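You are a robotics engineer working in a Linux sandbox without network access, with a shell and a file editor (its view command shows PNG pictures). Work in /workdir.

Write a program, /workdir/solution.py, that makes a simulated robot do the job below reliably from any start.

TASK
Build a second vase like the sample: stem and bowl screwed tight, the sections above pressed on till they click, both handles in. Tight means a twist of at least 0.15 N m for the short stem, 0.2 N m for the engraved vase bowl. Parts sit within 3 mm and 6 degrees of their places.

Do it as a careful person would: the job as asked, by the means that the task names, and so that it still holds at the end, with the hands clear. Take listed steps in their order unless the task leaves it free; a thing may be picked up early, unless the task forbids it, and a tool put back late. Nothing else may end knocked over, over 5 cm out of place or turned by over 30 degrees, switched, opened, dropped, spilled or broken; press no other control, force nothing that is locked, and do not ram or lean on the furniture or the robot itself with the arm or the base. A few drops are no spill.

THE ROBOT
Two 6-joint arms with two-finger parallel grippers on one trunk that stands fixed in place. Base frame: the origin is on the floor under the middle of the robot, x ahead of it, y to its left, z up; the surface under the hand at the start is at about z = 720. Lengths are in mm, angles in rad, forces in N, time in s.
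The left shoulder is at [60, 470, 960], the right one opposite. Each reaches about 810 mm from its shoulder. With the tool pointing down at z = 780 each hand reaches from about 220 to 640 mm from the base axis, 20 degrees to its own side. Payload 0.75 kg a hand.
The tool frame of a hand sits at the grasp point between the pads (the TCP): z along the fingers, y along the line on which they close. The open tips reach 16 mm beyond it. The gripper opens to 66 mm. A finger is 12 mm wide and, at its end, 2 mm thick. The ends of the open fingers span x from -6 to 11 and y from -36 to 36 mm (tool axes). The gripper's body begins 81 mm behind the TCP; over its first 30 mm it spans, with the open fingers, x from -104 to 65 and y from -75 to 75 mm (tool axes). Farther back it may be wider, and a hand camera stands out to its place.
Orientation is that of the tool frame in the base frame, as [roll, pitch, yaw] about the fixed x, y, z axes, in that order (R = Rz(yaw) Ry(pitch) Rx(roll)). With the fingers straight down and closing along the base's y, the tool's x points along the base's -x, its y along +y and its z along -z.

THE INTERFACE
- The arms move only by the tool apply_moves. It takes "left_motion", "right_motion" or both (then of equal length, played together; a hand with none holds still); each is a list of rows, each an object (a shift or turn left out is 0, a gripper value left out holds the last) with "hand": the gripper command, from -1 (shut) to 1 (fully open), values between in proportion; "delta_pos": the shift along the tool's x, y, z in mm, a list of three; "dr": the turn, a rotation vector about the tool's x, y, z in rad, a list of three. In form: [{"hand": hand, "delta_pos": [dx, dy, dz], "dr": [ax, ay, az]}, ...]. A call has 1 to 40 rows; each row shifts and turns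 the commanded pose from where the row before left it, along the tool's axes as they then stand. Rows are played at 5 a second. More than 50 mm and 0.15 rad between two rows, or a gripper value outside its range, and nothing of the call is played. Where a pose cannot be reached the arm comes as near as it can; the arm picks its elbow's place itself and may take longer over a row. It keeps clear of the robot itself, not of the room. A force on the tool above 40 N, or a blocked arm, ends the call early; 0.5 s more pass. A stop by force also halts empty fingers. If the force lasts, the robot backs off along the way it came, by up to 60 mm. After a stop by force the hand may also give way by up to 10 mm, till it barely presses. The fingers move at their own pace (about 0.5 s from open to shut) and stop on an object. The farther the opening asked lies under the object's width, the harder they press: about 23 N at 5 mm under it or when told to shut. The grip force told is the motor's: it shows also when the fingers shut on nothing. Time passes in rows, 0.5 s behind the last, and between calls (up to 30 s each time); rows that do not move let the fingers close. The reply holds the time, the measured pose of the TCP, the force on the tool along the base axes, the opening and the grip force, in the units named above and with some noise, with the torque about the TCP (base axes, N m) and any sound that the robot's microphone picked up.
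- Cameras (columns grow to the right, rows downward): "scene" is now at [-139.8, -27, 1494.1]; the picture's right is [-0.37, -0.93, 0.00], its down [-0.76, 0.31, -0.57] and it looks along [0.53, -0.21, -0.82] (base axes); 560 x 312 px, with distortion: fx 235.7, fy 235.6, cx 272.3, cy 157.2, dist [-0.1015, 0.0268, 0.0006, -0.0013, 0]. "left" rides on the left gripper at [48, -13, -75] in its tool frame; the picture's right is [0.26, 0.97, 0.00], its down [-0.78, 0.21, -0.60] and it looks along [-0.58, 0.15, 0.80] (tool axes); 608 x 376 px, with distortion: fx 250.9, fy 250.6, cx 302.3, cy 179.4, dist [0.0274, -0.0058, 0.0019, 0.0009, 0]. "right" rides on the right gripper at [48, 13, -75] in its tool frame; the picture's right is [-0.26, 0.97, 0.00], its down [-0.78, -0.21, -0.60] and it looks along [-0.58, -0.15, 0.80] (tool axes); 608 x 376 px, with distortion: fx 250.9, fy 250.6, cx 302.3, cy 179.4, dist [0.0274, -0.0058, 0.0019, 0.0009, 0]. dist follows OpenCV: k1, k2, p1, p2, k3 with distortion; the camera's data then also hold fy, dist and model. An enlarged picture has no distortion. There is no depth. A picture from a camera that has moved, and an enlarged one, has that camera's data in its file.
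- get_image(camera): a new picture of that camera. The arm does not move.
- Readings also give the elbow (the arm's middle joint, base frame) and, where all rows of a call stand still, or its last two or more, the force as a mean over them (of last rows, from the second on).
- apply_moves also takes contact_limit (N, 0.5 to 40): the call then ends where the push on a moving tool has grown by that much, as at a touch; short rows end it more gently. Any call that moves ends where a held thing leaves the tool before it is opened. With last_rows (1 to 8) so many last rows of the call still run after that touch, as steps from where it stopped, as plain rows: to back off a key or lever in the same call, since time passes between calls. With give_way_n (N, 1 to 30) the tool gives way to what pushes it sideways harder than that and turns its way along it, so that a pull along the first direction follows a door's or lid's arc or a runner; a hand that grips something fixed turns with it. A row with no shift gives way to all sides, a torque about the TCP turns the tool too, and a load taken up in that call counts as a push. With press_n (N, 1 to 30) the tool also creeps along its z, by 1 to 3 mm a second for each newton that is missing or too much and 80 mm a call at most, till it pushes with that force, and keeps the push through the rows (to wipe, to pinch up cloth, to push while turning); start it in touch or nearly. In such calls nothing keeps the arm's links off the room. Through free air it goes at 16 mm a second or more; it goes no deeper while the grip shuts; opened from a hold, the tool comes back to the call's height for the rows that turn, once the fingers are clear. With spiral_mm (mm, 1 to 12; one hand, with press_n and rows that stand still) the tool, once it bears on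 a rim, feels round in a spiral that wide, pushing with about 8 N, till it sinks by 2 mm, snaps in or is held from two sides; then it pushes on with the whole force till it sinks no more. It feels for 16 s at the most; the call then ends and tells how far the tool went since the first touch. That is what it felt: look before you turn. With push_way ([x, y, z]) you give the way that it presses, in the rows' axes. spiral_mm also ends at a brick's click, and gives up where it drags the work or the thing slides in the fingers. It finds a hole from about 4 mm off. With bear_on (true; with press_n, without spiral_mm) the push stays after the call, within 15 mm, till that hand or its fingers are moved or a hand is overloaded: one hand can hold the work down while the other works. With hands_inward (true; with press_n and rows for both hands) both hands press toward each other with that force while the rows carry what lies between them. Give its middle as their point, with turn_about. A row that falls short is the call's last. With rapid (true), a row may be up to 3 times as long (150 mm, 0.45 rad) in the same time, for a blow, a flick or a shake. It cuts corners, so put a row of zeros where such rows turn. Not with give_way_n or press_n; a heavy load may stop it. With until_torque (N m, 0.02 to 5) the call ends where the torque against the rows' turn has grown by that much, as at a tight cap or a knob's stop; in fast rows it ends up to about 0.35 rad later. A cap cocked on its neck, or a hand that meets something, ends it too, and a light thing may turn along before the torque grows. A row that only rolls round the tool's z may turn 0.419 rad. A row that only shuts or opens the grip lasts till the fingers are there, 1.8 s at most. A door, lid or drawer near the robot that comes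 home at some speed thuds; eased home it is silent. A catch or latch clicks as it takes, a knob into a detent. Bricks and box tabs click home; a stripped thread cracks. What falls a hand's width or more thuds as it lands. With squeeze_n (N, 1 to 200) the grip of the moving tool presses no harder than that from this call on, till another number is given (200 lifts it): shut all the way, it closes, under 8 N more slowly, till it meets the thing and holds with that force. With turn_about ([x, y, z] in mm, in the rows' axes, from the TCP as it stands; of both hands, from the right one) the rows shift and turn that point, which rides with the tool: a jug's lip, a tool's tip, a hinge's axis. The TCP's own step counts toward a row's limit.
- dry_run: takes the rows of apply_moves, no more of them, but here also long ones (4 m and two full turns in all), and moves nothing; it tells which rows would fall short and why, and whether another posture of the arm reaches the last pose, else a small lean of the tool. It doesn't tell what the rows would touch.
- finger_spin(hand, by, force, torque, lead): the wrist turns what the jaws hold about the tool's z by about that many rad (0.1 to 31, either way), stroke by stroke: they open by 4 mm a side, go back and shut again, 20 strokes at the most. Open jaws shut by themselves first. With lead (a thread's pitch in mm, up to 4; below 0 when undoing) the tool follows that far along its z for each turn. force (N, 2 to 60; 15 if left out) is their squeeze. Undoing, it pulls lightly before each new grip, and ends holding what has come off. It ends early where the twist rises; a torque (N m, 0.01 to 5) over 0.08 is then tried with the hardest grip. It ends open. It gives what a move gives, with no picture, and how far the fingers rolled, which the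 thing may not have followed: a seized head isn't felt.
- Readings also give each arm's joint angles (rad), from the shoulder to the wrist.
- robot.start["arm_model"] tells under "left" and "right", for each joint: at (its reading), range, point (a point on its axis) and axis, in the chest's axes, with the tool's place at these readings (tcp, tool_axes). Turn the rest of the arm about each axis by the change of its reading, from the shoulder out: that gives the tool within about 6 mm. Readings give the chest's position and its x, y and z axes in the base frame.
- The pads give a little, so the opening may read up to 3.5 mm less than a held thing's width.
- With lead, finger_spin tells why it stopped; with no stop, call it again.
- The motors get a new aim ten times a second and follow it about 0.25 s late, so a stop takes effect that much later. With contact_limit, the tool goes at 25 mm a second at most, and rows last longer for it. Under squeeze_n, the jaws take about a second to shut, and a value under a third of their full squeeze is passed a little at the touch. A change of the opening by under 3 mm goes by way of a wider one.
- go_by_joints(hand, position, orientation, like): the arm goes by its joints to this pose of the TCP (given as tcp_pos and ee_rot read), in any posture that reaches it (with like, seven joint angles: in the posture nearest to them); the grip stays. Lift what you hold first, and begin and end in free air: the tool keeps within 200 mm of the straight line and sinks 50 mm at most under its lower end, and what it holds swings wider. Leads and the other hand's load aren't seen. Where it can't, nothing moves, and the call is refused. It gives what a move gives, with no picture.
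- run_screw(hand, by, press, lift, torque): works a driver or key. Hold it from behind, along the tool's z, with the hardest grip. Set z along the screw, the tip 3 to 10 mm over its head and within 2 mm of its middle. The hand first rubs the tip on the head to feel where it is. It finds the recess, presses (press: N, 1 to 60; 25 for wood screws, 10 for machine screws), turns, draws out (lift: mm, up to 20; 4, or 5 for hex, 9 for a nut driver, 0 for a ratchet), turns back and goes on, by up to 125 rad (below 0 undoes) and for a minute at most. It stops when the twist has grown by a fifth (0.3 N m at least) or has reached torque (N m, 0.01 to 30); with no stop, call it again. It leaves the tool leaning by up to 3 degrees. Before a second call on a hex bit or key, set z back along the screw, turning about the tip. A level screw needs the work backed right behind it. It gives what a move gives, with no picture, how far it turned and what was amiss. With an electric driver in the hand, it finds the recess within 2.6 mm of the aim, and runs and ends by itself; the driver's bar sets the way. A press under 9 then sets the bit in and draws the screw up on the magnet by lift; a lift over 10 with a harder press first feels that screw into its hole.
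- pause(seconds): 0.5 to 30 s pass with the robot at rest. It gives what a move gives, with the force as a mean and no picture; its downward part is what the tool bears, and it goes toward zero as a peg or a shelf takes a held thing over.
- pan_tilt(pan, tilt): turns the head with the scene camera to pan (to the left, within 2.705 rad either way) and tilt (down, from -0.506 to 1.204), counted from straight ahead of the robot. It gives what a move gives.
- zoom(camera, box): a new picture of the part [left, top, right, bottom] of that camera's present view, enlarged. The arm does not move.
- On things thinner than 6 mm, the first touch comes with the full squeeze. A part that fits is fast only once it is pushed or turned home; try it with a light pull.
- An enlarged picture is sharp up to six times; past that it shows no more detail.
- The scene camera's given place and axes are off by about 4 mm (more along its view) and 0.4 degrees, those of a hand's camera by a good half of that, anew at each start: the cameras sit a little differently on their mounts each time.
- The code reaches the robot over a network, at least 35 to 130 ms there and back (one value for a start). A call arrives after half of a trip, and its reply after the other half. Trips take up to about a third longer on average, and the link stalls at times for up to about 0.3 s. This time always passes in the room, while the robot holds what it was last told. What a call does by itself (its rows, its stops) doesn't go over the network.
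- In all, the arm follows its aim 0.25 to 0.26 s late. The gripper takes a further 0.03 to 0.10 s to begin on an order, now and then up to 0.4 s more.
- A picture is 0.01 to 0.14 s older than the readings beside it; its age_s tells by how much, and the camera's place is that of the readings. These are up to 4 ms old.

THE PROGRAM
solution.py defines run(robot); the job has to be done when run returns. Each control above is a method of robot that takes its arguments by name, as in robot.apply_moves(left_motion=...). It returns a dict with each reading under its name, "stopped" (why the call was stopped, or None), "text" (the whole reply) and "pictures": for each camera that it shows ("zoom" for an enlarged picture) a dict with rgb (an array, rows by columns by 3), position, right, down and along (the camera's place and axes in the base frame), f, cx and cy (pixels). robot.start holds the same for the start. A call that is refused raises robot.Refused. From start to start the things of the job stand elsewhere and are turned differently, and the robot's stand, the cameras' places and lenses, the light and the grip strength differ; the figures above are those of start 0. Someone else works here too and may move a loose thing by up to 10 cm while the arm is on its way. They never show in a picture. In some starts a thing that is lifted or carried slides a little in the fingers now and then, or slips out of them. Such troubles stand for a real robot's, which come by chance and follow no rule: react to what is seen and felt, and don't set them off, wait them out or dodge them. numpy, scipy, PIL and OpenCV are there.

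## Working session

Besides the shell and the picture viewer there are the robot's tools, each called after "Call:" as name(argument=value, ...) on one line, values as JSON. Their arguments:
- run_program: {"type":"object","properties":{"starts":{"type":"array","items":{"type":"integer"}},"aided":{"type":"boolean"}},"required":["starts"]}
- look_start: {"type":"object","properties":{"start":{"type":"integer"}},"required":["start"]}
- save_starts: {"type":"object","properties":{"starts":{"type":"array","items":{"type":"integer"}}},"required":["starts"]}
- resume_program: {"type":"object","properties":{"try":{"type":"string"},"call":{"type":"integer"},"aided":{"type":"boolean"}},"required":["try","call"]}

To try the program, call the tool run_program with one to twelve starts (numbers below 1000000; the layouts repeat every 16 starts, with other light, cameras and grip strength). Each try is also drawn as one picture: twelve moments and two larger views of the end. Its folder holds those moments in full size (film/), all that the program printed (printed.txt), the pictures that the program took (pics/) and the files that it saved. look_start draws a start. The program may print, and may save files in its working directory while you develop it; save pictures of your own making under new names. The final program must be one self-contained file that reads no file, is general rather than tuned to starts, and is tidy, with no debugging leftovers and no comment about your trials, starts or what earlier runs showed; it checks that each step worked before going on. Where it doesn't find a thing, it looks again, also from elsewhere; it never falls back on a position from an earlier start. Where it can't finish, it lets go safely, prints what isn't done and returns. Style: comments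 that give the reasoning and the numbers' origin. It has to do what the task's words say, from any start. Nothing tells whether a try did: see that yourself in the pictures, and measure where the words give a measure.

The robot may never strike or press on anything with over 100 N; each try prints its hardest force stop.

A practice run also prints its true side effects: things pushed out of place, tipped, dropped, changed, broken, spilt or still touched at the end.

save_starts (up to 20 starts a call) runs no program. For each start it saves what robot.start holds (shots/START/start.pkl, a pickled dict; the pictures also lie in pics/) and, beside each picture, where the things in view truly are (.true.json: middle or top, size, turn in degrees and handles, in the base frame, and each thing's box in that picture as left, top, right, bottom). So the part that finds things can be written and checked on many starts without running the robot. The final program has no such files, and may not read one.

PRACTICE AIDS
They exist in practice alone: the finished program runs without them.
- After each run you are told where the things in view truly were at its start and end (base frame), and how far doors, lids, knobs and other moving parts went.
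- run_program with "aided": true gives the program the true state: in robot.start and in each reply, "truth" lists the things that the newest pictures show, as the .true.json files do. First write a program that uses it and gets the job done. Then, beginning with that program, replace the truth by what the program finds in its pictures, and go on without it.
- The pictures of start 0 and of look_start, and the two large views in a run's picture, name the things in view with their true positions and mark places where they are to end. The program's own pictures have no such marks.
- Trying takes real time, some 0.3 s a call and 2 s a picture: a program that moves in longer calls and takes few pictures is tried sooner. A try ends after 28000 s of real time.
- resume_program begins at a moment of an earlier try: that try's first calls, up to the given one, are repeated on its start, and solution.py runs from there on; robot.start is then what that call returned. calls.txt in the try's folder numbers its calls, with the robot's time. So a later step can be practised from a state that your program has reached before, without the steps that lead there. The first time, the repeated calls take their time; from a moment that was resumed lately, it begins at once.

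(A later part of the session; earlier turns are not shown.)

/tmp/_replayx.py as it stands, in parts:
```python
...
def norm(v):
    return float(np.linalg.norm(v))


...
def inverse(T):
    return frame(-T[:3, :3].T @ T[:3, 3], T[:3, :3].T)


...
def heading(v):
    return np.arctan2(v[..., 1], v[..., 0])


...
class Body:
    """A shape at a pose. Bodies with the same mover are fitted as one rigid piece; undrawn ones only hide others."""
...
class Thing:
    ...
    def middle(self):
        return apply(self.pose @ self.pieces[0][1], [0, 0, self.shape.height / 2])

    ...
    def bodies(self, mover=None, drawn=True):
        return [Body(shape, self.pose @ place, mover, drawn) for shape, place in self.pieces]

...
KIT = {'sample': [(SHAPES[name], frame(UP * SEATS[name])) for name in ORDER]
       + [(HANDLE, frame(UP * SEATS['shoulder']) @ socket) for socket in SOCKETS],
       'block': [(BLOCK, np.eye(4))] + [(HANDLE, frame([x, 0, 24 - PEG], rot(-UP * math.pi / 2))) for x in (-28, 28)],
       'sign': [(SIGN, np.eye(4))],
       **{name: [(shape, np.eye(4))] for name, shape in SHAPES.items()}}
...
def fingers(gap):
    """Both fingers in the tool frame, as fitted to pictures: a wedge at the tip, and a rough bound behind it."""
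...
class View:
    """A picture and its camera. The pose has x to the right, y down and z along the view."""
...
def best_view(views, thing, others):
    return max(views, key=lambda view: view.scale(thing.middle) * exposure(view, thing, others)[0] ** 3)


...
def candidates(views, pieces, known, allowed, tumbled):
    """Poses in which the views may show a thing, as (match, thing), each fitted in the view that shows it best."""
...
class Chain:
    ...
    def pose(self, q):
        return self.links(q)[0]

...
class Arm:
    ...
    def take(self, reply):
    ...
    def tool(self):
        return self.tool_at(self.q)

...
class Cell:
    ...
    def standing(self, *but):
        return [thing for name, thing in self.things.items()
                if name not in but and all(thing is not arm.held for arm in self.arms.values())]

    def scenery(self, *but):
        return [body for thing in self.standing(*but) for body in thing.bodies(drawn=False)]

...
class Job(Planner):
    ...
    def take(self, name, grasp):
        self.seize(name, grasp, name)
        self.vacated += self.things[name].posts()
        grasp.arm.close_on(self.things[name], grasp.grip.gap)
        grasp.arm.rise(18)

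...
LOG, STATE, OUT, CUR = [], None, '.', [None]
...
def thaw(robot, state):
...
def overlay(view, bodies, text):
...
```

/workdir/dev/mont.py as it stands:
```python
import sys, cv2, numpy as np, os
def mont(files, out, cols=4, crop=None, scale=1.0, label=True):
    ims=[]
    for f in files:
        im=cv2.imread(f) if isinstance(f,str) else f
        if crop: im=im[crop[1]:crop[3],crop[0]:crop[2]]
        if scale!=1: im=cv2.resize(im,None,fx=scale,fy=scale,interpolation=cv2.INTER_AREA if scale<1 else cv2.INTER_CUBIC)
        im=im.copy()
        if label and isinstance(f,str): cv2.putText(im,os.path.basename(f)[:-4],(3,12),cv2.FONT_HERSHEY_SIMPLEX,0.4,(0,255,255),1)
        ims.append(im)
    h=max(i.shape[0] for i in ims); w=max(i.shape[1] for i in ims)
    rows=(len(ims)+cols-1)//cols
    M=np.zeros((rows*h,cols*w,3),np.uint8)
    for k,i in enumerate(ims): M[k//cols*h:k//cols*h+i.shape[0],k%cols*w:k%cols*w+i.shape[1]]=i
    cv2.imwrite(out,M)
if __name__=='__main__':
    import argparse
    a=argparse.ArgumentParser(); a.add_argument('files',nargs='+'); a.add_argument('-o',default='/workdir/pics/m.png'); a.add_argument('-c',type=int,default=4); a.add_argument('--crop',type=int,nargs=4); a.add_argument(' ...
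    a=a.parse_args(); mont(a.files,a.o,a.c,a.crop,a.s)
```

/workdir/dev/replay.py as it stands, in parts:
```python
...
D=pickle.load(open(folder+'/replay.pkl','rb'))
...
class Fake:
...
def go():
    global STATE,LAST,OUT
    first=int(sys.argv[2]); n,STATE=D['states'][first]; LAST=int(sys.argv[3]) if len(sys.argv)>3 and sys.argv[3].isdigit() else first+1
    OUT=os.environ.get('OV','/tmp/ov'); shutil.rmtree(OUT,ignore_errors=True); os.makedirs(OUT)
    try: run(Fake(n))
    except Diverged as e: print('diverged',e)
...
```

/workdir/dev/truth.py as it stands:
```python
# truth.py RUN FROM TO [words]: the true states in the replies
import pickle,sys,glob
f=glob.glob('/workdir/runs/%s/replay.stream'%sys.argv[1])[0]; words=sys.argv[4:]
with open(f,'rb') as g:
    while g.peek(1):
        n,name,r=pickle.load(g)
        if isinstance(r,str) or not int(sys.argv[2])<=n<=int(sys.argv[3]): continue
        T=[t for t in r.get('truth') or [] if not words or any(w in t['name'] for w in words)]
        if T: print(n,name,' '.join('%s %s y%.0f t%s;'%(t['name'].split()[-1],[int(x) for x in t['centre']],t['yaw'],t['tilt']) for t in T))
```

```bash
cd /workdir; awk '$1>=895 && $1<=960' runs/031_start1/log.txt | grep -v "confirm s" | cut -c1-200; python3 dev/truth.py 031_start1 905 925 handle | cut -c1-200
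```

```text
 895 1733       close gap 7.2 of 7.3 hold [36.62 -0.83 79.23]
 897 1736       block match 0.08 z 3
 897 1736       block match 0.91 z 18
 901 1743  TROUBLE the block comes up with the handle draw_handle < fetch_handle < add_handle < logged
 901 1743  RECOVER
 908 1750    confirm block True match 0.76 moved [-2.4 -2.2 -2.3] err [ 1.6 -5.2]
 908 1750    confirm foot True match 0.67 moved [-0. -0. -0.] err [ 1.5 -4. ]
 908 1750   take handle right lean 0.65 cost 2.7
 910 1758    confirm block True match 0.87 moved [1.2 2.2 3. ] err [ 2.7 -3. ]
 913 1763       settle 3 calls [-0.89  0.42 -0.38] [ 0.3 -0.3  0.1] elbow 2.22
 916 1766       lower 16.4 [-0.44  0.94  0.15] F [ 0.3 -0.2  1.1]
 917 1768       close gap 6.9 of 7.3 hold [46.41  0.7  74.51]
 918 1770  TROUBLE the right hand lost its load play < send < follow < glide < rise < draw_handle
 918 1770  RECOVER
 927 1780    confirm block True match 0.30 moved [ 1.5 -0.1 -3.8] err [ 2.2 -5.1]
 927 1780    confirm foot True match 0.66 moved [ 0.   0.  -0.1] err [ 1.6 -4. ]
 927 1780   take handle right lean 0.80 cost 2.5
 929 1789    confirm block True match 0.23 moved [0.7 2.1 4. ] err [ 3.  -3.1]
 931 1793       settle 2 calls [-0.14  0.83 -0.19] [ 0.1 -0.5  0.2] elbow 2.27
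 934 1796       lower 16.2 [-0.    0.2   0.05] F [ 0.6 -0.2  0.8]
 935 1798       close gap 0.1 of 7.3 hold None
 935 1798  TROUBLE the fingers stopped at 0 mm instead of 7 close_on < close_on < draw_handle < fetch_handle < add_handle < logged
 935 1798  RECOVER
 944 1808    confirm block True match 0.31 moved [-0.9 -2.  -3.7] err [ 2.1 -5.1]
 944 1808    confirm foot True match 0.66 moved [-0.  0.  0.] err [ 1.6 -4. ]
 944 1808   take handle right lean 0.80 cost 2.2
 946 1817    confirm block True match 0.22 moved [0.7 2.  3.8] err [ 2.8 -3. ]
 949 1822       settle 3 calls [0.29 0.32 0.09] [ 0.4 -0.6  0. ] elbow 2.27
 951 1825       lower 16.0 [0.39 0.05 0.57] F [ 0.8 -0.2  1.8]
 952 1826       close gap 0.0 of 7.3 hold None
 952 1826  TROUBLE the fingers stopped at 0 mm instead of 7 close_on < close_on < draw_handle < fetch_handle < add_handle < logged
 953 1834 END real 2996 cpu 123
905 zoom handle [400, 158, 905] y63 t2; handle [372, -257, 773] y-91 t1; block [401, -250, 732] y-1 t0;
906 zoom handle [400, 158, 905] y63 t2; handle [372, -257, 773] y-91 t1; block [401, -250, 732] y-1 t0;
907 zoom handle [400, 158, 905] y63 t2; handle [372, -257, 773] y-91 t1; block [401, -250, 732] y-1 t0;
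908 zoom handle [400, 158, 905] y63 t2; handle [372, -257, 773] y-91 t1; block [401, -250, 732] y-1 t0;
909 apply_moves handle [400, 158, 905] y63 t2; handle [372, -257, 773] y-91 t1; block [401, -250, 732] y-1 t0;
910 zoom handle [400, 158, 905] y63 t2; handle [372, -257, 773] y-91 t1; block [401, -250, 732] y-1 t0;
911 apply_moves handle [400, 158, 905] y63 t2; handle [372, -257, 773] y-91 t1; block [401, -250, 732] y-1 t0;
912 apply_moves handle [400, 158, 905] y63 t2; handle [372, -257, 773] y-91 t1; block [401, -250, 732] y-1 t0;
913 apply_moves handle [400, 158, 905] y63 t2; handle [372, -257, 773] y-91 t1; block [401, -250, 732] y-1 t0;
914 apply_moves handle [400, 158, 905] y63 t2; handle [372, -257, 773] y-91 t1; block [401, -250, 732] y-1 t0;
915 apply_moves handle [400, 158, 905] y63 t2; handle [372, -257, 773] y-91 t1; block [401, -250, 732] y-1 t0;
916 apply_moves handle [400, 158, 905] y63 t2; handle [372, -257, 773] y-91 t1; block [401, -250, 732] y-1 t0;
917 apply_moves handle [400, 158, 905] y63 t2; handle [373, -257, 773] y-91 t1; block [401, -250, 732] y-1 t0;
918 apply_moves handle [400, 158, 905] y63 t2; handle [372, -298, 767] y86 t129; block [402, -249, 732] y-2 t0;
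919 apply_moves handle [400, 158, 905] y63 t2; handle [364, -290, 740] y108 t100; block [403, -248, 732] y-3 t0;
920 apply_moves handle [400, 158, 905] y63 t2; handle [364, -290, 740] y108 t100; block [403, -248, 732] y-3 t0;
921 apply_moves handle [400, 158, 905] y63 t2; handle [364, -290, 740] y108 t100; block [403, -248, 732] y-3 t0;
922 zoom handle [400, 158, 905] y63 t2; handle [364, -290, 740] y108 t100; block [403, -248, 732] y-3 t0;
923 zoom handle [400, 158, 905] y63 t2; handle [364, -290, 740] y108 t100; block [403, -248, 732] y-3 t0;
924 zoom handle [400, 158, 905] y63 t2; handle [364, -290, 740] y108 t100; block [403, -248, 732] y-3 t0;
925 zoom handle [400, 158, 905] y63 t2; handle [364, -290, 740] y108 t100; block [403, -248, 732] y-3 t0;
```

```bash
cd /workdir; awk '$1>=470 && $1<=632' runs/031_start12/log.txt | grep -v "confirm \(sample\|sign\|block\)" | cut -c1-200; python3 dev/truth.py 031_start12 520 625 knop | cut -c1-200 | awk 'NR%6==1'
```

```text
 471  906       close gap 23.7 of 22.9 hold [ 9.21  0.01 24.93]
 476  920       regard 0.89 [-0.13  0.04 -0.3 ] [-0.  -0.6 -0.1]
 476  920       skim 83 load height 236 max 236 end 212
 480  942    watch left True moved far 241 slope 0.15
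 481  942       regard 0.87 [ 0.    0.   -0.04] [ 0.1 -0.1 -0. ]
 484  944     observe first vase 534:0.83 top 337:0.90 fing 0.91 part 267:0.87 slid [-0.1 -0.   0.2] vase [-2.4 -0.9  4. ] cam [ 1.4 -0.8 -3.2] rel [ 2.63 -0.4 ] z 199.5 tilt 0.6
 489  954       settle 5 calls [-0.04  0.23 -2.2 ] [-0.4  0.6 -0. ] elbow 0.98
 491  954     observe  vase 458:0.84 top 288:0.90 fing 0.93 part 273:0.88 slid [ 0.1  0.  -0. ] vase [-0.1  0.   0. ] cam [ 1.6 -0.6 -2.9] rel [ 0.12 -0.32] z 196.4 tilt 0.7
 495  960       lower 9.9 [-0.1  -0.   -0.04] F [0.5 0.  1.7]
 496  961 # apply_moves heard: snap
 496  961       press 6 [-0.81 -1.24 -0.82] F [0.3 0.4 2.3]
 497  962       press 9 [-0.39 -1.27 -0.06] F [0.5 1.4 6.7]
 499  962     observe  vase 334:0.91 top 147:0.99 fing 0.92 part 278:0.90 slid [-0.4  0.   0.2] vase [-0.8 -2.8  0.2] cam [ 1.1 -0.3 -3.1] rel [-0.12 -0.07] z 185.4 tilt 0.6
 502  968 STEP 11 put on the knop real 1840
 502  968   take knop left lean -0.00 cost 0.0
 505  979    confirm knop True match 0.75 moved [-1.7  0.3  2.9] err [5.7 0.7]
 508  984       settle 3 calls [ 0.45  0.15 -0.43] [-0.2 -0.2 -0.4] elbow 1.91
 511  988       lower 27.3 [-1.39  0.61 -0.82] F [-1.   0.7  1.3]
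 512  990       close gap 29.1 of 28.8 hold [ 2.08  0.48 22.15]
 513  991       skim 51 load height 20 max 27 end 27
 514  999  DROP knop [343. 224. 755.] [0.37 0.72 0.59]
 516 1003  TROUBLE dropped on purpose _dropping < add < logged
 516 1003  RECOVER
 526 1021    confirm foot True match 0.63 moved [ 3.1  1.9 -3.7] err [ 3.9 -1.1]
 526 1021    confirm mouth True match 0.60 moved [ 1.   0.7 -0.3] err [5.4 1.3]
 526 1021    seek found [('knop', [336.0, 210.0, 734.0], 'tilt 0')] missing []
 526 1021   examine knop {'centre': [331.0, 210.0, 734.0], 'yaw': 29.0, 'tilt': 0}
 528 1034    seek found [('knop', [336.0, 211.0, 730.0], 'tilt 123')] missing []
 528 1034   take knop left lean 1.00 cost 3.2
 530 1040    confirm knop True match 0.76 moved [-0.4  0.3 -0.6] err [-2.3 -8.4]
 533 1045       settle 3 calls [-0.16  0.06 -1.41] [-0.1 -0.1  0.1] elbow 2.00
 538 1052       lower 41.4 [-1.46  1.74 -1.04] F [-0.4  1.   0.9]
 539 1054       close gap 30.0 of 28.8 hold [14.23 -2.5   4.22]
 540 1056   hand_over knop from left
 541 1056       regard 0.65 [0.07 1.9  0.22] [-2.8  2.3 -4.2]
 541 1056    meeting cost 3.0 [ 392.47 -145.29 1051.64] [ 0.87 -0.47 -0.18]
 541 1056       skim 122 load height 35 max 326 end 326
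 544 1074       regard 0.66 [ 1.28 -0.58  3.28] [ -1.9 -16.8  -2.3]
 546 1081       track 0.58 [-2.02 -1.1  -7.37] [4.8 9.3 3.8]
 550 1088       track 0.51 [ 0.02 -0.18  1.26] [-3.2 -8.4 -1.5]
 552 1092       close gap 28.2 of 28.8 hold [10.65  0.1  18.9 ]
 557 1109       regard 0.73 [ 2.1   1.81 -1.03] [ 2.4 22.1 -2. ]
 557 1109       skim 126 load height 314 max 314 end 249
 560 1131    watch left True moved far 240 slope 0.15
 561 1131       regard 0.50 [ 1.04 -0.88 -3.52] [ 2.4  0.5 -5.5]
 564 1134     observe first vase 334:0.87 top 287:0.86 fing 0.79 part 164:0.56 slid [ 1.1 -0.9 -1.4] vase [-2.6 -1.   4.1] cam [ 2.1 -0.4 -3.5] rel [ 1.18 -0.13] z 230.3 tilt 2.2
 568 1140       settle 4 calls [ 0.1   0.18 -1.01] [-0.3 -0.4 -0. ] elbow 1.14
 570 1140     observe  vase 322:0.90 top 290:0.90 fing 0.81 part 170:0.57 slid [-0.1 -1.2  1. ] vase [ 0.3  0.2 -0.4] cam [ 2.  -1.  -4.1] rel [ 0.59 -1.31] z 230.8 tilt 4.3
 573 1145       settle 3 calls [-0.32  0.07 -2.38] [ 0.1 -0.3  0.2] elbow 1.20
 575 1145     observe  vase 358:0.89 top 325:0.89 fing 0.78 part 167:0.57 slid [-0.9 -0.8 -0.2] vase [ 0.1 -0.3  0.4] cam [ 2.3 -1.6 -3.4] rel [ 0.66 -0.68] z 232.6 tilt 5.0
 584 1157       settle 9 calls [0.49 0.02 0.24] [-0.3 -0.1  0.1] elbow 1.26
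 586 1157     observe  vase 304:0.89 top 266:0.88 fing 0.82 part 157:0.53 slid [0.8 0.6 0.3] vase [ 0.1  0.1 -0.4] cam [ 2.2 -0.1 -3.8] rel [-0.82  0.65] z 229.6 tilt 4.5
 595 1173       settle 9 calls [-0.14 -0.04 -1.79] [-0.3 -0.   0.2] elbow 1.22
 597 1173     observe  vase 352:0.91 top 316:0.91 fing 0.77 part 170:0.57 slid [-0.8 -0.8 -0.8] vase [-0.1  0.1  0.5] cam [ 2.  -1.1 -3.5] rel [ 0.13 -1.19] z 232.3 tilt 5.9
 599 1178       settle 2 calls [ 0.05 -0.22 -1.87] [ 0.1 -0.4 -0.3] elbow 1.26
 601 1178     observe  vase 351:0.89 top 308:0.87 fing 0.82 part 162:0.57 slid [ 0.4  0.2 -0.7] vase [-0.3 -0.1 -0.2] cam [ 1.7 -0.9 -3.7] rel [-0.58  0.43] z 232.3 tilt 2.4
 601 1178  TROUBLE the part does not come to rest over its place insert < _dropping < add < logged
 601 1178  RECOVER
 602 1180       skim 105 load height 257 max 257 end 253
 604 1192    watch left True stays far 240 slope 0.12
 605 1192       regard 0.70 [-2.36  1.3   2.77] [ 0.7 -3.2  4.6]
 608 1194     observe first vase 362:0.90 top 326:0.89 fing 0.78 part 250:0.61 slid [ 1.9  0.8 -2. ] vase [-1.1  0.5 -0.7] cam [ 0.8 -0.5 -4.5] rel [-0.29 -3.55] z 241.0 tilt 8.0
 611 1200       settle 3 calls [-0.54  0.14 -1.57] [ 0.2  0.2 -0. ] elbow 1.44
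 613 1200     observe  vase 324:0.90 top 283:0.89 fing 0.78 part 224:0.62 slid [ 0.9  0.  -0.4] vase [ 0.3 -0.2  0.3] cam [ 1.2 -1.1 -4.3] rel [-0.2  -0.73] z 230.9 tilt 2.2
 617 1206       settle 4 calls [ 0.2   0.29 -0.62] [ 0.4 -0.  -0. ] elbow 1.47
 619 1206     observe  vase 319:0.90 top 284:0.89 fing 0.78 part 215:0.58 slid [ 0.4 -0.1 -0.3] vase [ 0.  -0.2 -0.2] cam [ 1.1 -1.  -4.3] rel [-0.39 -0.6 ] z 230.7 tilt 1.8
 622 1212       settle 3 calls [-0.17  0.49 -2.14] [ 0.1 -0.1 -0.1] elbow 1.49
 624 1212     observe  vase 344:0.90 top 311:0.90 fing 0.80 part 213:0.54 slid [ 0.1 -0.2 -0.4] vase [-0.2  0.2  0.1] cam [ 0.9 -0.8 -4.2] rel [ 0.4  -1.16] z 232.2 tilt 0.5
 625 1214       settle 1 calls [ 0.19  0.12 -2.47] [-0.5 -0.4 -0.1] elbow 1.49
 627 1214     observe  vase 346:0.90 top 315:0.90 fing 0.81 part 202:0.60 slid [-0.4  0.3  0.5] vase [-0.   0.  -0.1] cam [ 0.9 -1.  -4.3] rel [-0.24  0.51] z 232.7 tilt 1.8
 630 1219       lower 10.2 [-0.52  1.25  7.06] F [ 0.2 -0.1  2.4]
 630 1219  TROUBLE something is in the way of the right hand lower < lower < insert < _dropping < add < logged
 630 1219  RECOVER
 631 1220  RECOVER
 631 1220       skim 9 load height 252 max 252 end 252
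 632 1223    watch left True stays far 239 slope 0.12
520 apply_moves knop [331, 210, 734] y29 t0;
526 zoom knop [331, 210, 734] y29 t0;
532 apply_moves knop [331, 210, 734] y29 t0;
538 apply_moves knop [331, 210, 734] y29 t0;
544 zoom knop [403, -146, 1040] y-118 t76;
550 zoom knop [402, -148, 1041] y-118 t76;
556 apply_moves knop [402, -150, 1042] y-103 t70;
562 apply_moves knop [329, 89, 964] y-35 t101;
568 apply_moves knop [328, 89, 965] y-40 t103;
574 zoom knop [327, 89, 966] y-50 t107;
580 apply_moves knop [327, 89, 969] y-53 t112;
586 zoom knop [326, 89, 963] y-53 t112;
592 apply_moves knop [329, 89, 976] y-51 t108;
598 apply_moves knop [330, 89, 965] y-51 t113;
604 apply_moves knop [333, 86, 986] y7 t115;
610 apply_moves knop [333, 87, 967] y31 t103;
616 apply_moves knop [333, 88, 964] y29 t102;
622 apply_moves knop [333, 88, 966] y26 t103;
```

```bash
cd /workdir; sed -n 280,365p src/d_vision.py; cat dev/t27.py; cat src/b_shapes.py | sed -n 150,209p
```

```text
# ---------------------------------------------------------------- finding things on the table

def slide_onto(view, thing, others, reach):
    """Slides a thing over the table, by up to `reach` mm, to where the view shows its colours. Returns the score."""
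    bodies, P = thing.bodies(), thing.middle
    shift, score = best_shift(view, bodies, bodies + others, reach * view.scale(P))
    thing.pose = shifted(thing.pose, view.ground(view.project(P) + shift, P[2]) - P)
    return score


def exposure(view, thing, others):
    """The length of a thing's contour that a view shows, and what part that is of the length with nothing in the way."""
    bodies = thing.bodies()
    P = np.concatenate([Outline(view, body, bodies, max(4 * view.scale(thing.middle), 1), False).P for body in bodies])
    count = np.sum(~hidden(P, view.eye, others + view.screens))
    return 4 * count, count / max(len(P), 1)


def best_view(views, thing, others):
    return max(views, key=lambda view: view.scale(thing.middle) * exposure(view, thing, others)[0] ** 3)


def pin_down(view, thing, others):
    """Fits a thing that stands on the table to a view. Returns how well it matches there, from 0 to about 1."""
    tilt = 0.1 if thing.fallen else 0.004
    mover = Mover(thing.middle, (4, 4, 1), (tilt, tilt, 0.15))
    counts = fit([(view, None)], thing.bodies(mover) + others, (4, 2.5, 1.5, 1))
    thing.pose = mover.motion @ thing.pose
    bodies = thing.bodies()
    return share(counts) * best_shift(view, bodies, bodies + others, 0)[1] * min(exposure(view, thing, others)[1] / 0.7, 1)


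def enough(thing):
    """Right parts match by 0.5 to 0.9 and wrong ones by less; in a stack fewer edges show."""
    return 0.48 if len(thing.pieces) == 1 else 0.3


def spots(view, colour):
    """The pixels round which a view shows most of a colour."""
    mass = cv2.GaussianBlur(view.like(colour, 2), (0, 0), 3)
    peaks = (mass == cv2.dilate(mass, np.ones((13, 13)))) & (mass > 0.25)
    return cv2.connectedComponentsWithStats(np.uint8(peaks))[3][1:] * 2 + 0.5


def turns(fold, radius):
    """Turns about the vertical that move a point at that radius by 16 mm at most: a fit finds the rest."""
    count = int(2 * math.pi / fold * radius / 16) + 1 if fold else 1
    return [rot(UP * 2 * math.pi / max(fold, 1) * k / count) for k in range(count)]


def overlap(thing, others):
    """Whether a thing would stand in one of some others."""
    first, second = np.array(thing.posts()), np.reshape([post for other in others for post in other.posts()], (-1, 4))
    apart = np.linalg.norm(first[:, None, :2] - second[:, :2], axis=-1)
    return (apart < 0.7 * (first[:, None, 2] + second[:, 2])).any()


def candidates(views, pieces, known, allowed, tumbled):
    """Poses in which the views may show a thing, as (match, thing), each fitted in the view that shows it best."""
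    others = [body for thing in known for body in thing.bodies(drawn=False)]
    trunk = [piece for piece in pieces if piece[0] is not HANDLE] or pieces
    handles = pieces[len(trunk):]
    # One piece's colour leads the search: copper if there is any, since little else has it.
    shape, place = next((piece for piece in trunk if piece[0].colour == 'copper'), trunk[0])
    rests = RESTS[shape] if tumbled and len(pieces) == 1 and shape in RESTS else [np.eye(4)]
    starts = [frame(R=R) @ rest for rest in rests
              for R in (turns(shape.fold, shape.radius) if abs(rest[2, 2]) > 0.99 else turns(1, 45))]
    level = TABLE + np.mean([apply(rest @ place, UP * shape.height / 2)[2] for rest in rests])
    seen = [(view, view.ground(uv, level), norm(uv / view.size - 0.5)) for view in views for uv in spots(view, shape.colour)]
    rough, tried, chosen = [], [], []
    for view, P, _ in sorted(seen, key=lambda spot: spot[2]):
        if allowed(P) and all(norm(P - Q) > 0.5 * shape.radius for Q in tried) \
                and not hidden(P[None] + UP * shape.height / 2, view.eye, others + view.screens)[0]:
            tried.append(P)
            for start in starts:
                thing = Thing(trunk, shifted(start, [*P[:2], TABLE]))
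                rough.append((slide_onto(view, thing, others, max(shape.radius, shape.height / 2) + 8), thing))
    for score, thing in sorted(rough, key=lambda pair: -pair[0]):
        if score > 0.25 and len(chosen) < 4 * len(rests) and not overlap(thing, known) and all(
                norm(thing.place - other.place) > 8 or norm(thing.pose[:3, 2] - other.pose[:3, 2]) > 0.4 for other in chosen):
            chosen.append(Thing(pieces, thing.pose))
    for thing in chosen:
        view = best_view(views, thing, others)
        if handles:     # they settle the turn that the rest leaves open
            options = [Thing(handles, thing.pose @ frame(R=R)) for R in (turns(1, 4) if shape.fold else turns(1, 70))]
            thing.pose = max(options, key=lambda o: best_shift(view, o.bodies(), others, 6 * view.scale(o.middle))[1]).pose
import sys; sys.argv=['x','029_start6','3']
exec(open('/workdir/dev/replay.py').read().replace("if __name__=='__main__': go()",""))
n,state=D['states'][3]; job=CUR[0]=thaw(Fake(n),state); OUT='/tmp/ov'; shutil.rmtree(OUT,ignore_errors=True); os.makedirs(OUT)
def view(k):
    r=[r for r in D['replies'] if r[0]==k][0][2]; name,p=list(r['pictures'].items())[0]; p={**p,'rgb':cv2.imdecode(p['rgb'],1)}
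    cam='scene' if p['position'][2]>1400 else name if name!='zoom' else 'left'
    v=View(p,None,job.greys[cam]); v.index=k
    if cam=='scene': v.pose=job.head_error@v.pose
    else:
        arm=job.arms[cam]; 
        last=[x for x in D['replies'] if x[0]<=k and not isinstance(x[2],str) and 'left_tcp_pos' in x[2]][-1][2]; arm.take(last)
        v.pose=arm.tool@arm.mount; v.fingers=[Body(fingers(arm.gap),inverse(arm.mount))]
    return v
stem=job.things.pop('stem'); others=job.scenery()
for ks in ([177,178,179,180,181,182],[250],[193],[202],[212],[198]):
    t=time.time(); vs=[view(k) for k in ks]
    c=sorted(candidates(vs,KIT['stem'],job.standing(),job.searched,True),key=lambda m:-m[0])
    print(ks,'%.1fs'%(time.time()-t),[('%.2f'%m,th.middle.round().tolist(),round(math.degrees(math.acos(min(th.pose[2,2],1)))),round(math.degrees(heading(th.pose[:3,2])))) for m,th in c[:4]])
    if c:
        v=best_view(vs,c[0][1],others); cv2.imwrite('/tmp/ov/%d.jpg'%ks[0],overlay(v,c[0][1].bodies(),str(ks[0])))

    pillars: upright cylinders (x, y, radius, top) that cover it, for keeping clear.
    seat: the height of the face on which the next section comes to rest.
    fold: how many turns about its axis look alike (0: all).
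    """

    def __init__(self, colour, solids, pillars=(), seat=0.0, fold=1):
        self.colour, self.solids, self.seat, self.fold = colour, solids, seat, fold
        self.pillars = np.reshape(np.array(pillars, float), (-1, 4))
        self.radius = (np.hypot(*self.pillars[:, :2].T) + self.pillars[:, 2]).max(initial=0)
        self.height = self.pillars[:, 3].max(initial=0)
        self.middle = np.mean([solid.centre for solid in solids], axis=0)
        self.bound = max(norm(solid.centre - self.middle) + solid.bound for solid in solids)
        counts = (self.pillars[:, 3] / self.pillars[:, 2] / 2).astype(int) + 1      # of balls (centre, radius) to a pillar
        self.balls = np.array([(x, y, top * (k + 0.5) / count, math.hypot(radius, top / count / 2))
                               for (x, y, radius, top), count in zip(self.pillars, counts) for k in range(count)])


class Body:
    """A shape at a pose. Bodies with the same mover are fitted as one rigid piece; undrawn ones only hide others."""

    def __init__(self, shape, pose, mover=None, drawn=True):
        self.shape, self.pose, self.mover, self.drawn = shape, pose, mover, drawn


class Thing:
    """Shapes that move as one: a list of (shape, its pose in the thing's frame), and the thing's pose."""

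    def __init__(self, pieces, pose):
        self.pieces, self.pose = list(pieces), pose

    @property
    def shape(self):
        return self.pieces[0][0]

    @property
    def place(self):
        return self.pose[:3, 3]

    @property
    def middle(self):
        return apply(self.pose @ self.pieces[0][1], [0, 0, self.shape.height / 2])

    @property
    def fallen(self):
        return self.pose[2, 2] < 0.9

    def stand(self, level):
        """Notes that it has been let go of, and stands upright at that level."""
        self.pose = frame([*self.place[:2], level], upright(self.pose, self.place)[:3, :3])

    def bodies(self, mover=None, drawn=True):
        return [Body(shape, self.pose @ place, mover, drawn) for shape, place in self.pieces]

    def posts(self):
        """Upright cylinders (x, y, radius, z of the top) that cover it."""
        if self.fallen:
            return [(x, y, radius, z + radius) for x, y, z, radius in placed(self.shape.balls, self.pose)]
        return [(*apply(body.pose, [x, y, 0])[:2], radius, body.pose[2, 3] + top)
                for body in self.bodies() for x, y, radius, top in body.shape.pillars]
```

```bash
cd /workdir; cat > dev/pic.py <<'E'
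# helpers to rebuild recorded views: exec this after setting sys.argv=['x',RUN,STEP]
exec(open('/workdir/dev/replay.py').read().replace("if __name__=='__main__': go()",""))
n,state=D['states'][int(sys.argv[2])]; job=CUR[0]=thaw(Fake(n),state); OUT=os.environ.get('OV','/tmp/ov'); shutil.rmtree(OUT,ignore_errors=True); os.makedirs(OUT)
R={r[0]:r for r in D['replies']}
def view(k):
    r=R[k][2]; name,p=list(r['pictures'].items())[0]; p={**p,'rgb':cv2.imdecode(p['rgb'],1)}
    last=[x for x in D['replies'] if x[0]<=k and not isinstance(x[2],str) and 'left_tcp_pos' in x[2]][-1][2]
    cam='scene' if p['position'][2]>1400 else min(job.arms,key=lambda h:norm(np.array(last[h+'_tcp_pos'])-p['position']))
    v=View(p,None,job.greys[cam]); v.index=k
    if cam=='scene': v.pose=job.head_error@v.pose
    else:
        arm=job.arms[cam]; arm.take(last); v.pose=arm.tool@arm.mount; v.fingers=[Body(fingers(arm.gap),inverse(arm.mount))]
    return v
def tell(m,th): return '%.2f %s tilt %d head %d'%(m,th.middle.round().tolist(),round(math.degrees(math.acos(min(th.pose[2,2],1)))),round(math.degrees(heading(th.pose[:3,2]))))
E
cat > dev/t32.py <<'E'
import sys; sys.argv=['x','031_start12','11']
exec(open('/workdir/dev/pic.py').read())
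job.things.pop('knop'); others=job.scenery()
for ks in ([521,522,523,524,525,526],[528],[530]):
    vs=[view(k) for k in ks]
    c=sorted(candidates(vs,KIT['knop'],job.standing(),job.searched,True),key=lambda m:-m[0])
    print(ks,[tell(*x) for x in c[:6]])
    for j,(m,th) in enumerate(c[:3]):
        v=best_view(vs,th,others); cv2.imwrite('/tmp/ov/%d_%d.jpg'%(ks[0],j),overlay(v,th.bodies(),tell(m,th)))
E
export OMP_NUM_THREADS=1 OPENBLAS_NUM_THREADS=1; python3 dev/t32.py; python3 dev/mont.py /tmp/ov/52[8]*.jpg /tmp/ov/530*.jpg -c 3
```

```text
[521, 522, 523, 524, 525, 526] ['0.66 [336.0, 210.0, 734.0] tilt 0 head 28', '0.64 [336.0, 209.0, 734.0] tilt 105 head 9', '0.64 [335.0, 211.0, 733.0] tilt 120 head 65', '0.57 [331.0, 208.0, 736.0] tilt 69 head -175', '0.57 [330.0, 208.0, 734.0] tilt 94 head -170', '0.57 [335.0, 207.0, 733.0] tilt 133 head -17']
[528] ['0.67 [336.0, 211.0, 730.0] tilt 123 head 57', '0.65 [335.0, 207.0, 730.0] tilt 132 head -71', '0.64 [334.0, 209.0, 735.0] tilt 1 head 87', '0.63 [334.0, 205.0, 734.0] tilt 77 head -92', '0.61 [334.0, 212.0, 730.0] tilt 127 head 87', '0.60 [337.0, 210.0, 730.0] tilt 126 head 11']
[530] ['0.77 [334.0, 209.0, 736.0] tilt 0 head 86', '0.72 [336.0, 212.0, 731.0] tilt 120 head 52', '0.66 [333.0, 212.0, 731.0] tilt 122 head 106', '0.66 [337.0, 210.0, 730.0] tilt 127 head 17', '0.58 [332.0, 211.0, 731.0] tilt 122 head 149', '0.55 [336.0, 208.0, 731.0] tilt 130 head -29']
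```

View /workdir/pics/m.png

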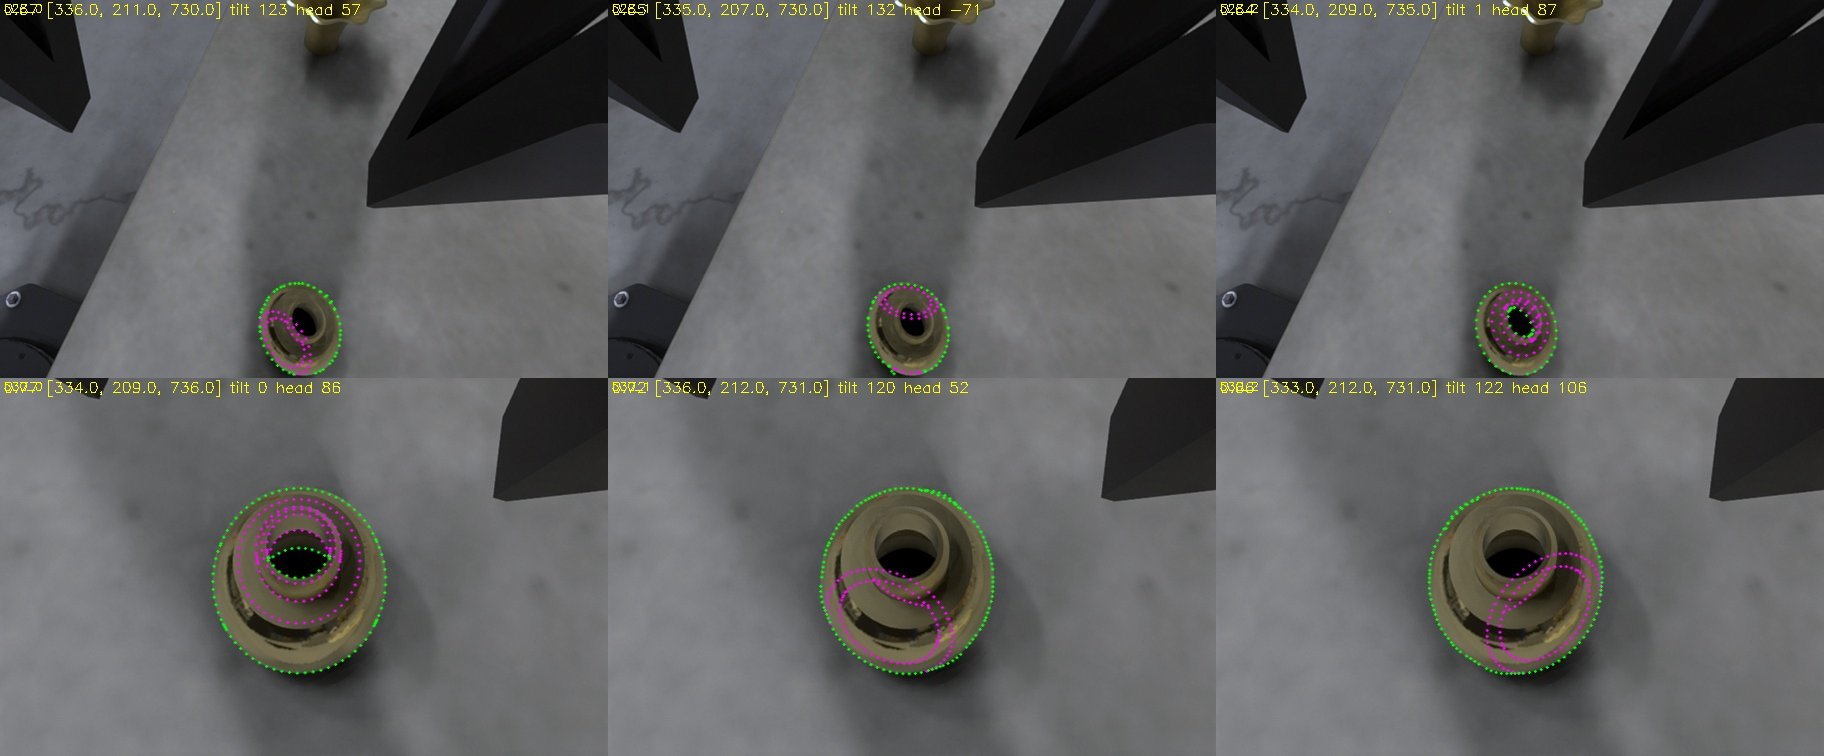

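```bash
cd /workdir; grep -n "DROP" runs/031_start3/log.txt; sed -n '/DROP bowl/,$p' runs/031_start3/log.txt | grep -v "confirm \(sample\|sign\|block\|neck\|collar\|band\|knop\|mouth\|shoulder\)" | cut -c1-200 | head -50; python3 dev/truth.py 031_start3 240 420 bowl | cut -c1-200 | uniq -f2 | head -20
```

```text
240 apply_moves bowl [395, -144, 743] y-125 t68;
```

```bash
cd /workdir; sed -n '/DROP handle/,$p' runs/031_start15/log.txt | grep -v "confirm \(sample\|sign\)" | cut -c1-200 | head -24; sed -n '/DROP handle/,/STEP 14/p' runs/031_start8/log.txt | grep -v "confirm \(sample\|sign\|block\|foot\)" | cut -c1-200 | head -70
```

```text
 649 1333  DROP handle [ 363. -106.  791.] [-0.71  0.37  0.6 ]
 651 1337  TROUBLE dropped on purpose _dropping < add_handle < logged
 651 1337  RECOVER
 662 1360    confirm block True match 0.66 moved [ 1.8 -0.  -0.6] err [ 0.5 -1.1]
 662 1360    confirm foot True match 0.63 moved [-0.2 -2.5 -2.6] err [-0.  -0.2]
 662 1360    seek found [] missing ['handle']
 665 1377    seek found [] missing ['handle']
 667 1385    seek found [] missing ['handle']
 670 1398    seek found [] missing ['handle']
 672 1408    seek found [] missing ['handle']
 675 1424    seek found [] missing ['handle']
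 677 1434    seek found [] missing ['handle']
 679 1442    seek found [] missing ['handle']
 681 1450    seek found [] missing ['handle']
 686 1471    seek found [] missing ['handle']
 689 1485    seek found [] missing ['handle']
 692 1499    seek found [] missing ['handle']
 696 1517    seek found [] missing ['handle']
 700 1535    seek found [] missing ['handle']
 703 1546    seek found [] missing ['handle']
 705 1556    seek found [] missing ['handle']
 707 1565    seek found [] missing ['handle']
 707 1565    truth of missing handle {}
 707 1565  RECOVER
 704 1365  DROP handle [395.  12. 793.] [-0.75  0.36  0.56]
 706 1370  TROUBLE dropped on purpose _dropping < add_handle < logged
 706 1370  RECOVER
 716 1392    seek found [('handle', [341.0, -58.0, 725.0], 'tilt 91')] missing []
 716 1392   examine handle {}
 718 1410    seek found [('handle', [341.0, -55.0, 725.0], 'tilt 91')] missing []
 718 1410   take handle left lean 1.35 cost 5.4
 722 1438    confirm handle True match 0.73 moved [1.2 1.1 0.8] err 
 729 1450       settle 7 calls [ 0.28 -0.73  0.49] [-0.3 -0.4 -0.2] elbow 1.07
 736 1458       lower 39.6 [ 0.09 -0.92  2.27] F [-4.5  6.5  8.8]
 737 1460       close gap 6.8 of 7.3 hold [56.97  8.82 23.81]
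 738 1461   hand_over handle from left
 739 1461       regard 0.98 [ 0.93  6.71 -1.28] [-2.7  0.6  3.8]
 739 1461    meeting cost 3.2 [394.17 -47.09 968.43] [ 0.98  0.14 -0.13]
 739 1461       skim 85 load height 22 max 194 end 194
 742 1475       regard 0.99 [ 0.76 -0.94 -3.25] [-1.   4.5 -1.6]
 744 1483       track 0.56 [ -3.03 -11.94  10.52] [ 1.2 -3.1 -1.7]
 748 1488       track 0.59 [-0.07 -2.76  2.36] [ 1.1  0.9 -1.9]
 750 1492       close gap 0.5 of 7.3 hold None
 750 1492  TROUBLE the fingers stopped at 0 mm instead of 7 close_on < close_on < hand_over < hand_over < retrieve < add_handle
 750 1492  RECOVER
 752 1496   hand_over handle from left
 753 1496       regard 1.00 [-0.09  0.09  0.42] [ 0.1 -0.9  0.3]
 753 1496    meeting cost 3.1 [ 296.84  -23.78 1097.62] [-0.26 -0.79 -0.56]
 754 1505       skim 153 load height 190 max 323 end 319
 758 1524       regard 0.97 [ 0.38 -0.22 -0.81] [ 0.3  1.4 -0.5]
 760 1532       track 0.53 [-10.81  -5.99  10.68] [-3.6  1.1 -2.9]
 762 1535       track 0.62 [ 1.6   0.71 -1.69] [ 0.4 -0.2 -2.3]
 764 1539       close gap 0.0 of 7.3 hold None
 764 1539  TROUBLE the fingers stopped at 0 mm instead of 7 close_on < close_on < hand_over < hand_over < retrieve < add_handle
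 764 1539  RECOVER
 766 1543   hand_over handle from left
 767 1543       regard 0.96 [0.08 0.21 0.51] [0.9 0.  0.1]
 767 1543    meeting cost 2.4 [ 312.29 -107.25  985.6 ] [-0.04 -0.67 -0.74]
 769 1554       skim 57 load height 322 max 322 end 211
 771 1561       regard 0.90 [-0.1   0.08 -0.36] [1.7 1.1 0.4]
 773 1566       track 0.63 [ -5.92 -13.29  14.81] [-3.8 -0.6 -2.3]
 775 1568       track 0.61 [-0.84  1.64 -1.21] [-0.9  0.  -0.6]
 779 1575       close gap 0.4 of 7.3 hold None
 779 1575  TROUBLE the fingers stopped at 0 mm instead of 7 close_on < close_on < hand_over < hand_over < retrieve < add_handle
 779 1575  RECOVER
 781 1580   hand_over handle from left
 782 1580       regard 0.94 [-0.27  0.41  1.51] [ 0.5 -3.   0.9]
 782 1580    meeting cost 2.9 [ 437.75  -22.87 1064.54] [ 0.67 -0.35 -0.65]
 783 1586       skim 37 load height 207 max 299 end 299
 785 1593       regard 0.99 [ 0.35 -0.65 -1.75] [-2.8  1.5 -1.1]
 787 1600       track 0.72 [ -4.9  -11.57   5.4 ] [-0.9 -0.9 -4.2]
 791 1605       track 0.74 [-0.2  1.  -0.5] [-0.6  0.1 -0.2]
 795 1612       close gap 6.8 of 7.3 hold [38.15 -1.61 79.72]
 800 1626       regard 0.98 [-10.47  -1.87  11.78] [ 1.1 -8.2 -2.6]
 800 1626       skim 65 load height 309 max 309 end 181
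 803 1645    watch left True moved far 239 slope 0.29
 804 1645       regard 0.92 [ 0.93  0.16 -1.24] [-0.2  2.2 -0.7]
 807 1648     observe first vase 824:0.95 top 0:0.00 fing 0.37 part 231:0.87 slid [-0.1 -0.2  0.2] vase [ 0.3 -0.2  1.2] cam [-2.2 -4.2 -0.1] rel [ 0.09 -1.63] z 163.3 tilt 0.8
 820 1675       settle 13 calls [-0.93 -0.82 -3.62] [-0.3  0.2  0.1] elbow 1.05
 822 1675     observe  vase 817:0.94 top 0:0.00 fing 0.34 part 235:0.89 slid [ 0.4  0.  -0. ] vase [-0.  0.  0.] cam [-2.7 -4.5  0.1] rel [0.76 0.44] z 161.6 tilt 0.2
 825 1682       settle 3 calls [-0.26  0.24 -1.15] [-0.3  0.1  0.1] elbow 1.07
 827 1682     observe  vase 829:0.95 top 0:0.00 fing 0.32 part 239:0.92 slid [ 0.   0.1 -0.2] vase [0.  0.3 0.1] cam [-2.4 -4.1  0.1] rel [ 0.09 -0.53] z 159.5 tilt 0.3
 834 1693       settle 7 calls [0.06 0.   0.7 ] [ 0.1 -0.1 -0.3] elbow 1.05
 836 1693     observe  vase 839:0.96 top 0:0.00 fing 0.32 part 243:0.90 slid [ 0.1 -0.   0.1] vase [ 0.1 -0.6  0.2] cam [-2.1 -4.6  0.4] rel [-0.23  0.47] z 157.1 tilt 0.3
 852 1725       settle 16 calls [-1.52 -0.12 -0.85] [-0.6  0.3  0.1] elbow 1.09
 854 1725     observe  vase 797:0.95 top 0:0.00 fing 0.35 part 241:0.89 slid [ 0.2 -0.   0.2] vase [-0.1  0.7 -0. ] cam [-2.2 -3.9  0.6] rel [ 1.59 -0.71] z 158.8 tilt 0.4
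 864 1743       settle 10 calls [-0.07 -0.16 -1.07] [-0.1  0.   0.1] elbow 1.07
 866 1743     observe  vase 817:0.95 top 0:0.00 fing 0.32 part 238:0.91 slid [-0.4 -0.1  0.1] vase [-0.3 -0.5 -0.1] cam [-2.9 -4.4  0.2] rel [0.61 0.99] z 159.4 tilt 0.7
 866 1743  TROUBLE the part does not come to rest over its place insert < _dropping < add_handle < logged
 866 1743  RECOVER
 867 1746       skim none
 869 1751    watch left True stays far 240 slope 0.27
 870 1751       regard 0.91 [ 0.63  0.12 -1.51] [-0.3  1.6 -1.2]
 873 1754     observe first vase 794:0.94 top 0:0.00 fing 0.34 part 228:0.90 slid [-0.8 -0.1  1.2] vase [ 0.2  0.2 -0.1] cam [-2.6 -4.1  0.1] rel [0.28 2.24] z 168.9 tilt 1.7
```

```bash
cd /workdir; sed -n '/STEP 5/,$p' runs/031_start3/log.txt | grep -v "confirm \(sample\|sign\|block\|neck\|collar\|band\|knop\|mouth\|shoulder\)" | cut -c1-200 | head -30; cat runs/031_start3/printed.txt | tail -22 | cut -c1-200; python3 dev/truth.py 031_start3 205 260 bowl | cut -c1-200 | uniq -f2 | head -20
```

```text
 228  468 STEP 5 put on the bowl real 930
 228  468   take bowl right lean 0.30 cost 0.6
 230  474    confirm bowl False match 0.00 moved  err 
 230  474  TROUBLE the bowl is not where it was seize < seize < take < fetch < add < logged
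 230  474  RECOVER
 239  491    confirm foot True match 0.73 moved [-1.4  0.2 -1.3] err [2.  3.8]
 239  491    seek found [] missing ['bowl']
 241  509    seek found [] missing ['bowl']
 243  516    seek found [] missing ['bowl']
 245  521    seek found [] missing ['bowl']
 248  541    seek found [] missing ['bowl']
 251  561    seek found [] missing ['bowl']
 253  571    seek found [] missing ['bowl']
 256  588    seek found [] missing ['bowl']
 259  607    seek found [] missing ['bowl']
 262  626    seek found [] missing ['bowl']
 265  638    seek found [] missing ['bowl']
 268  652    seek found [] missing ['bowl']
 271  668    seek found [] missing ['bowl']
 274  680    seek found [] missing ['bowl']
 277  693    seek found [] missing ['bowl']
 279  699    seek found [] missing ['bowl']
 282  713    seek found [] missing ['bowl']
 282  713    truth of missing bowl {'name': 'engraved vase bowl', 'centre': [395.0, -144.0, 743.0], 'size': [58.0, 58.0, 56.0], 'yaw': -125.0, 'tilt': 68, 'foot_top_z': [703.0, 782.0]}
 282  713  RECOVER
 289  721    confirm foot True match 0.74 moved [ 0.   0.  -0.1] err [2.1 3.8]
 289  721    seek found [] missing ['bowl']
 291  740    seek found [] missing ['bowl']
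 293  750    seek found [('bowl', [409.0, -121.0, 757.0], 'tilt 134')] missing []
 293  750   examine bowl {'centre': [395.0, -144.0, 743.0], 'yaw': -125.0, 'tilt': 68}
230 add ('bowl',) Trouble: the bowl is not where it was
Trouble: cannot find: bowl
Trouble: cannot find: bowl
Trouble: cannot find: bowl
Trouble: cannot find: bowl
Trouble: cannot find: bowl
Trouble: cannot find: bowl
Trouble: cannot find: bowl
Trouble: cannot find: bowl
Not done: put on the bowl; screw the bowl tight; put on the band; put on the shoulder; put on the collar; put on the neck; put on the knop; put on the mouth; put in the first handle; put in the second
 445 1384 END real 2194 cpu 275
205 apply_moves bowl [326, -204, 748] y-176 t0;
229 apply_moves bowl [395, -144, 743] y-124 t67;
230 zoom bowl [395, -144, 743] y-125 t68;
```

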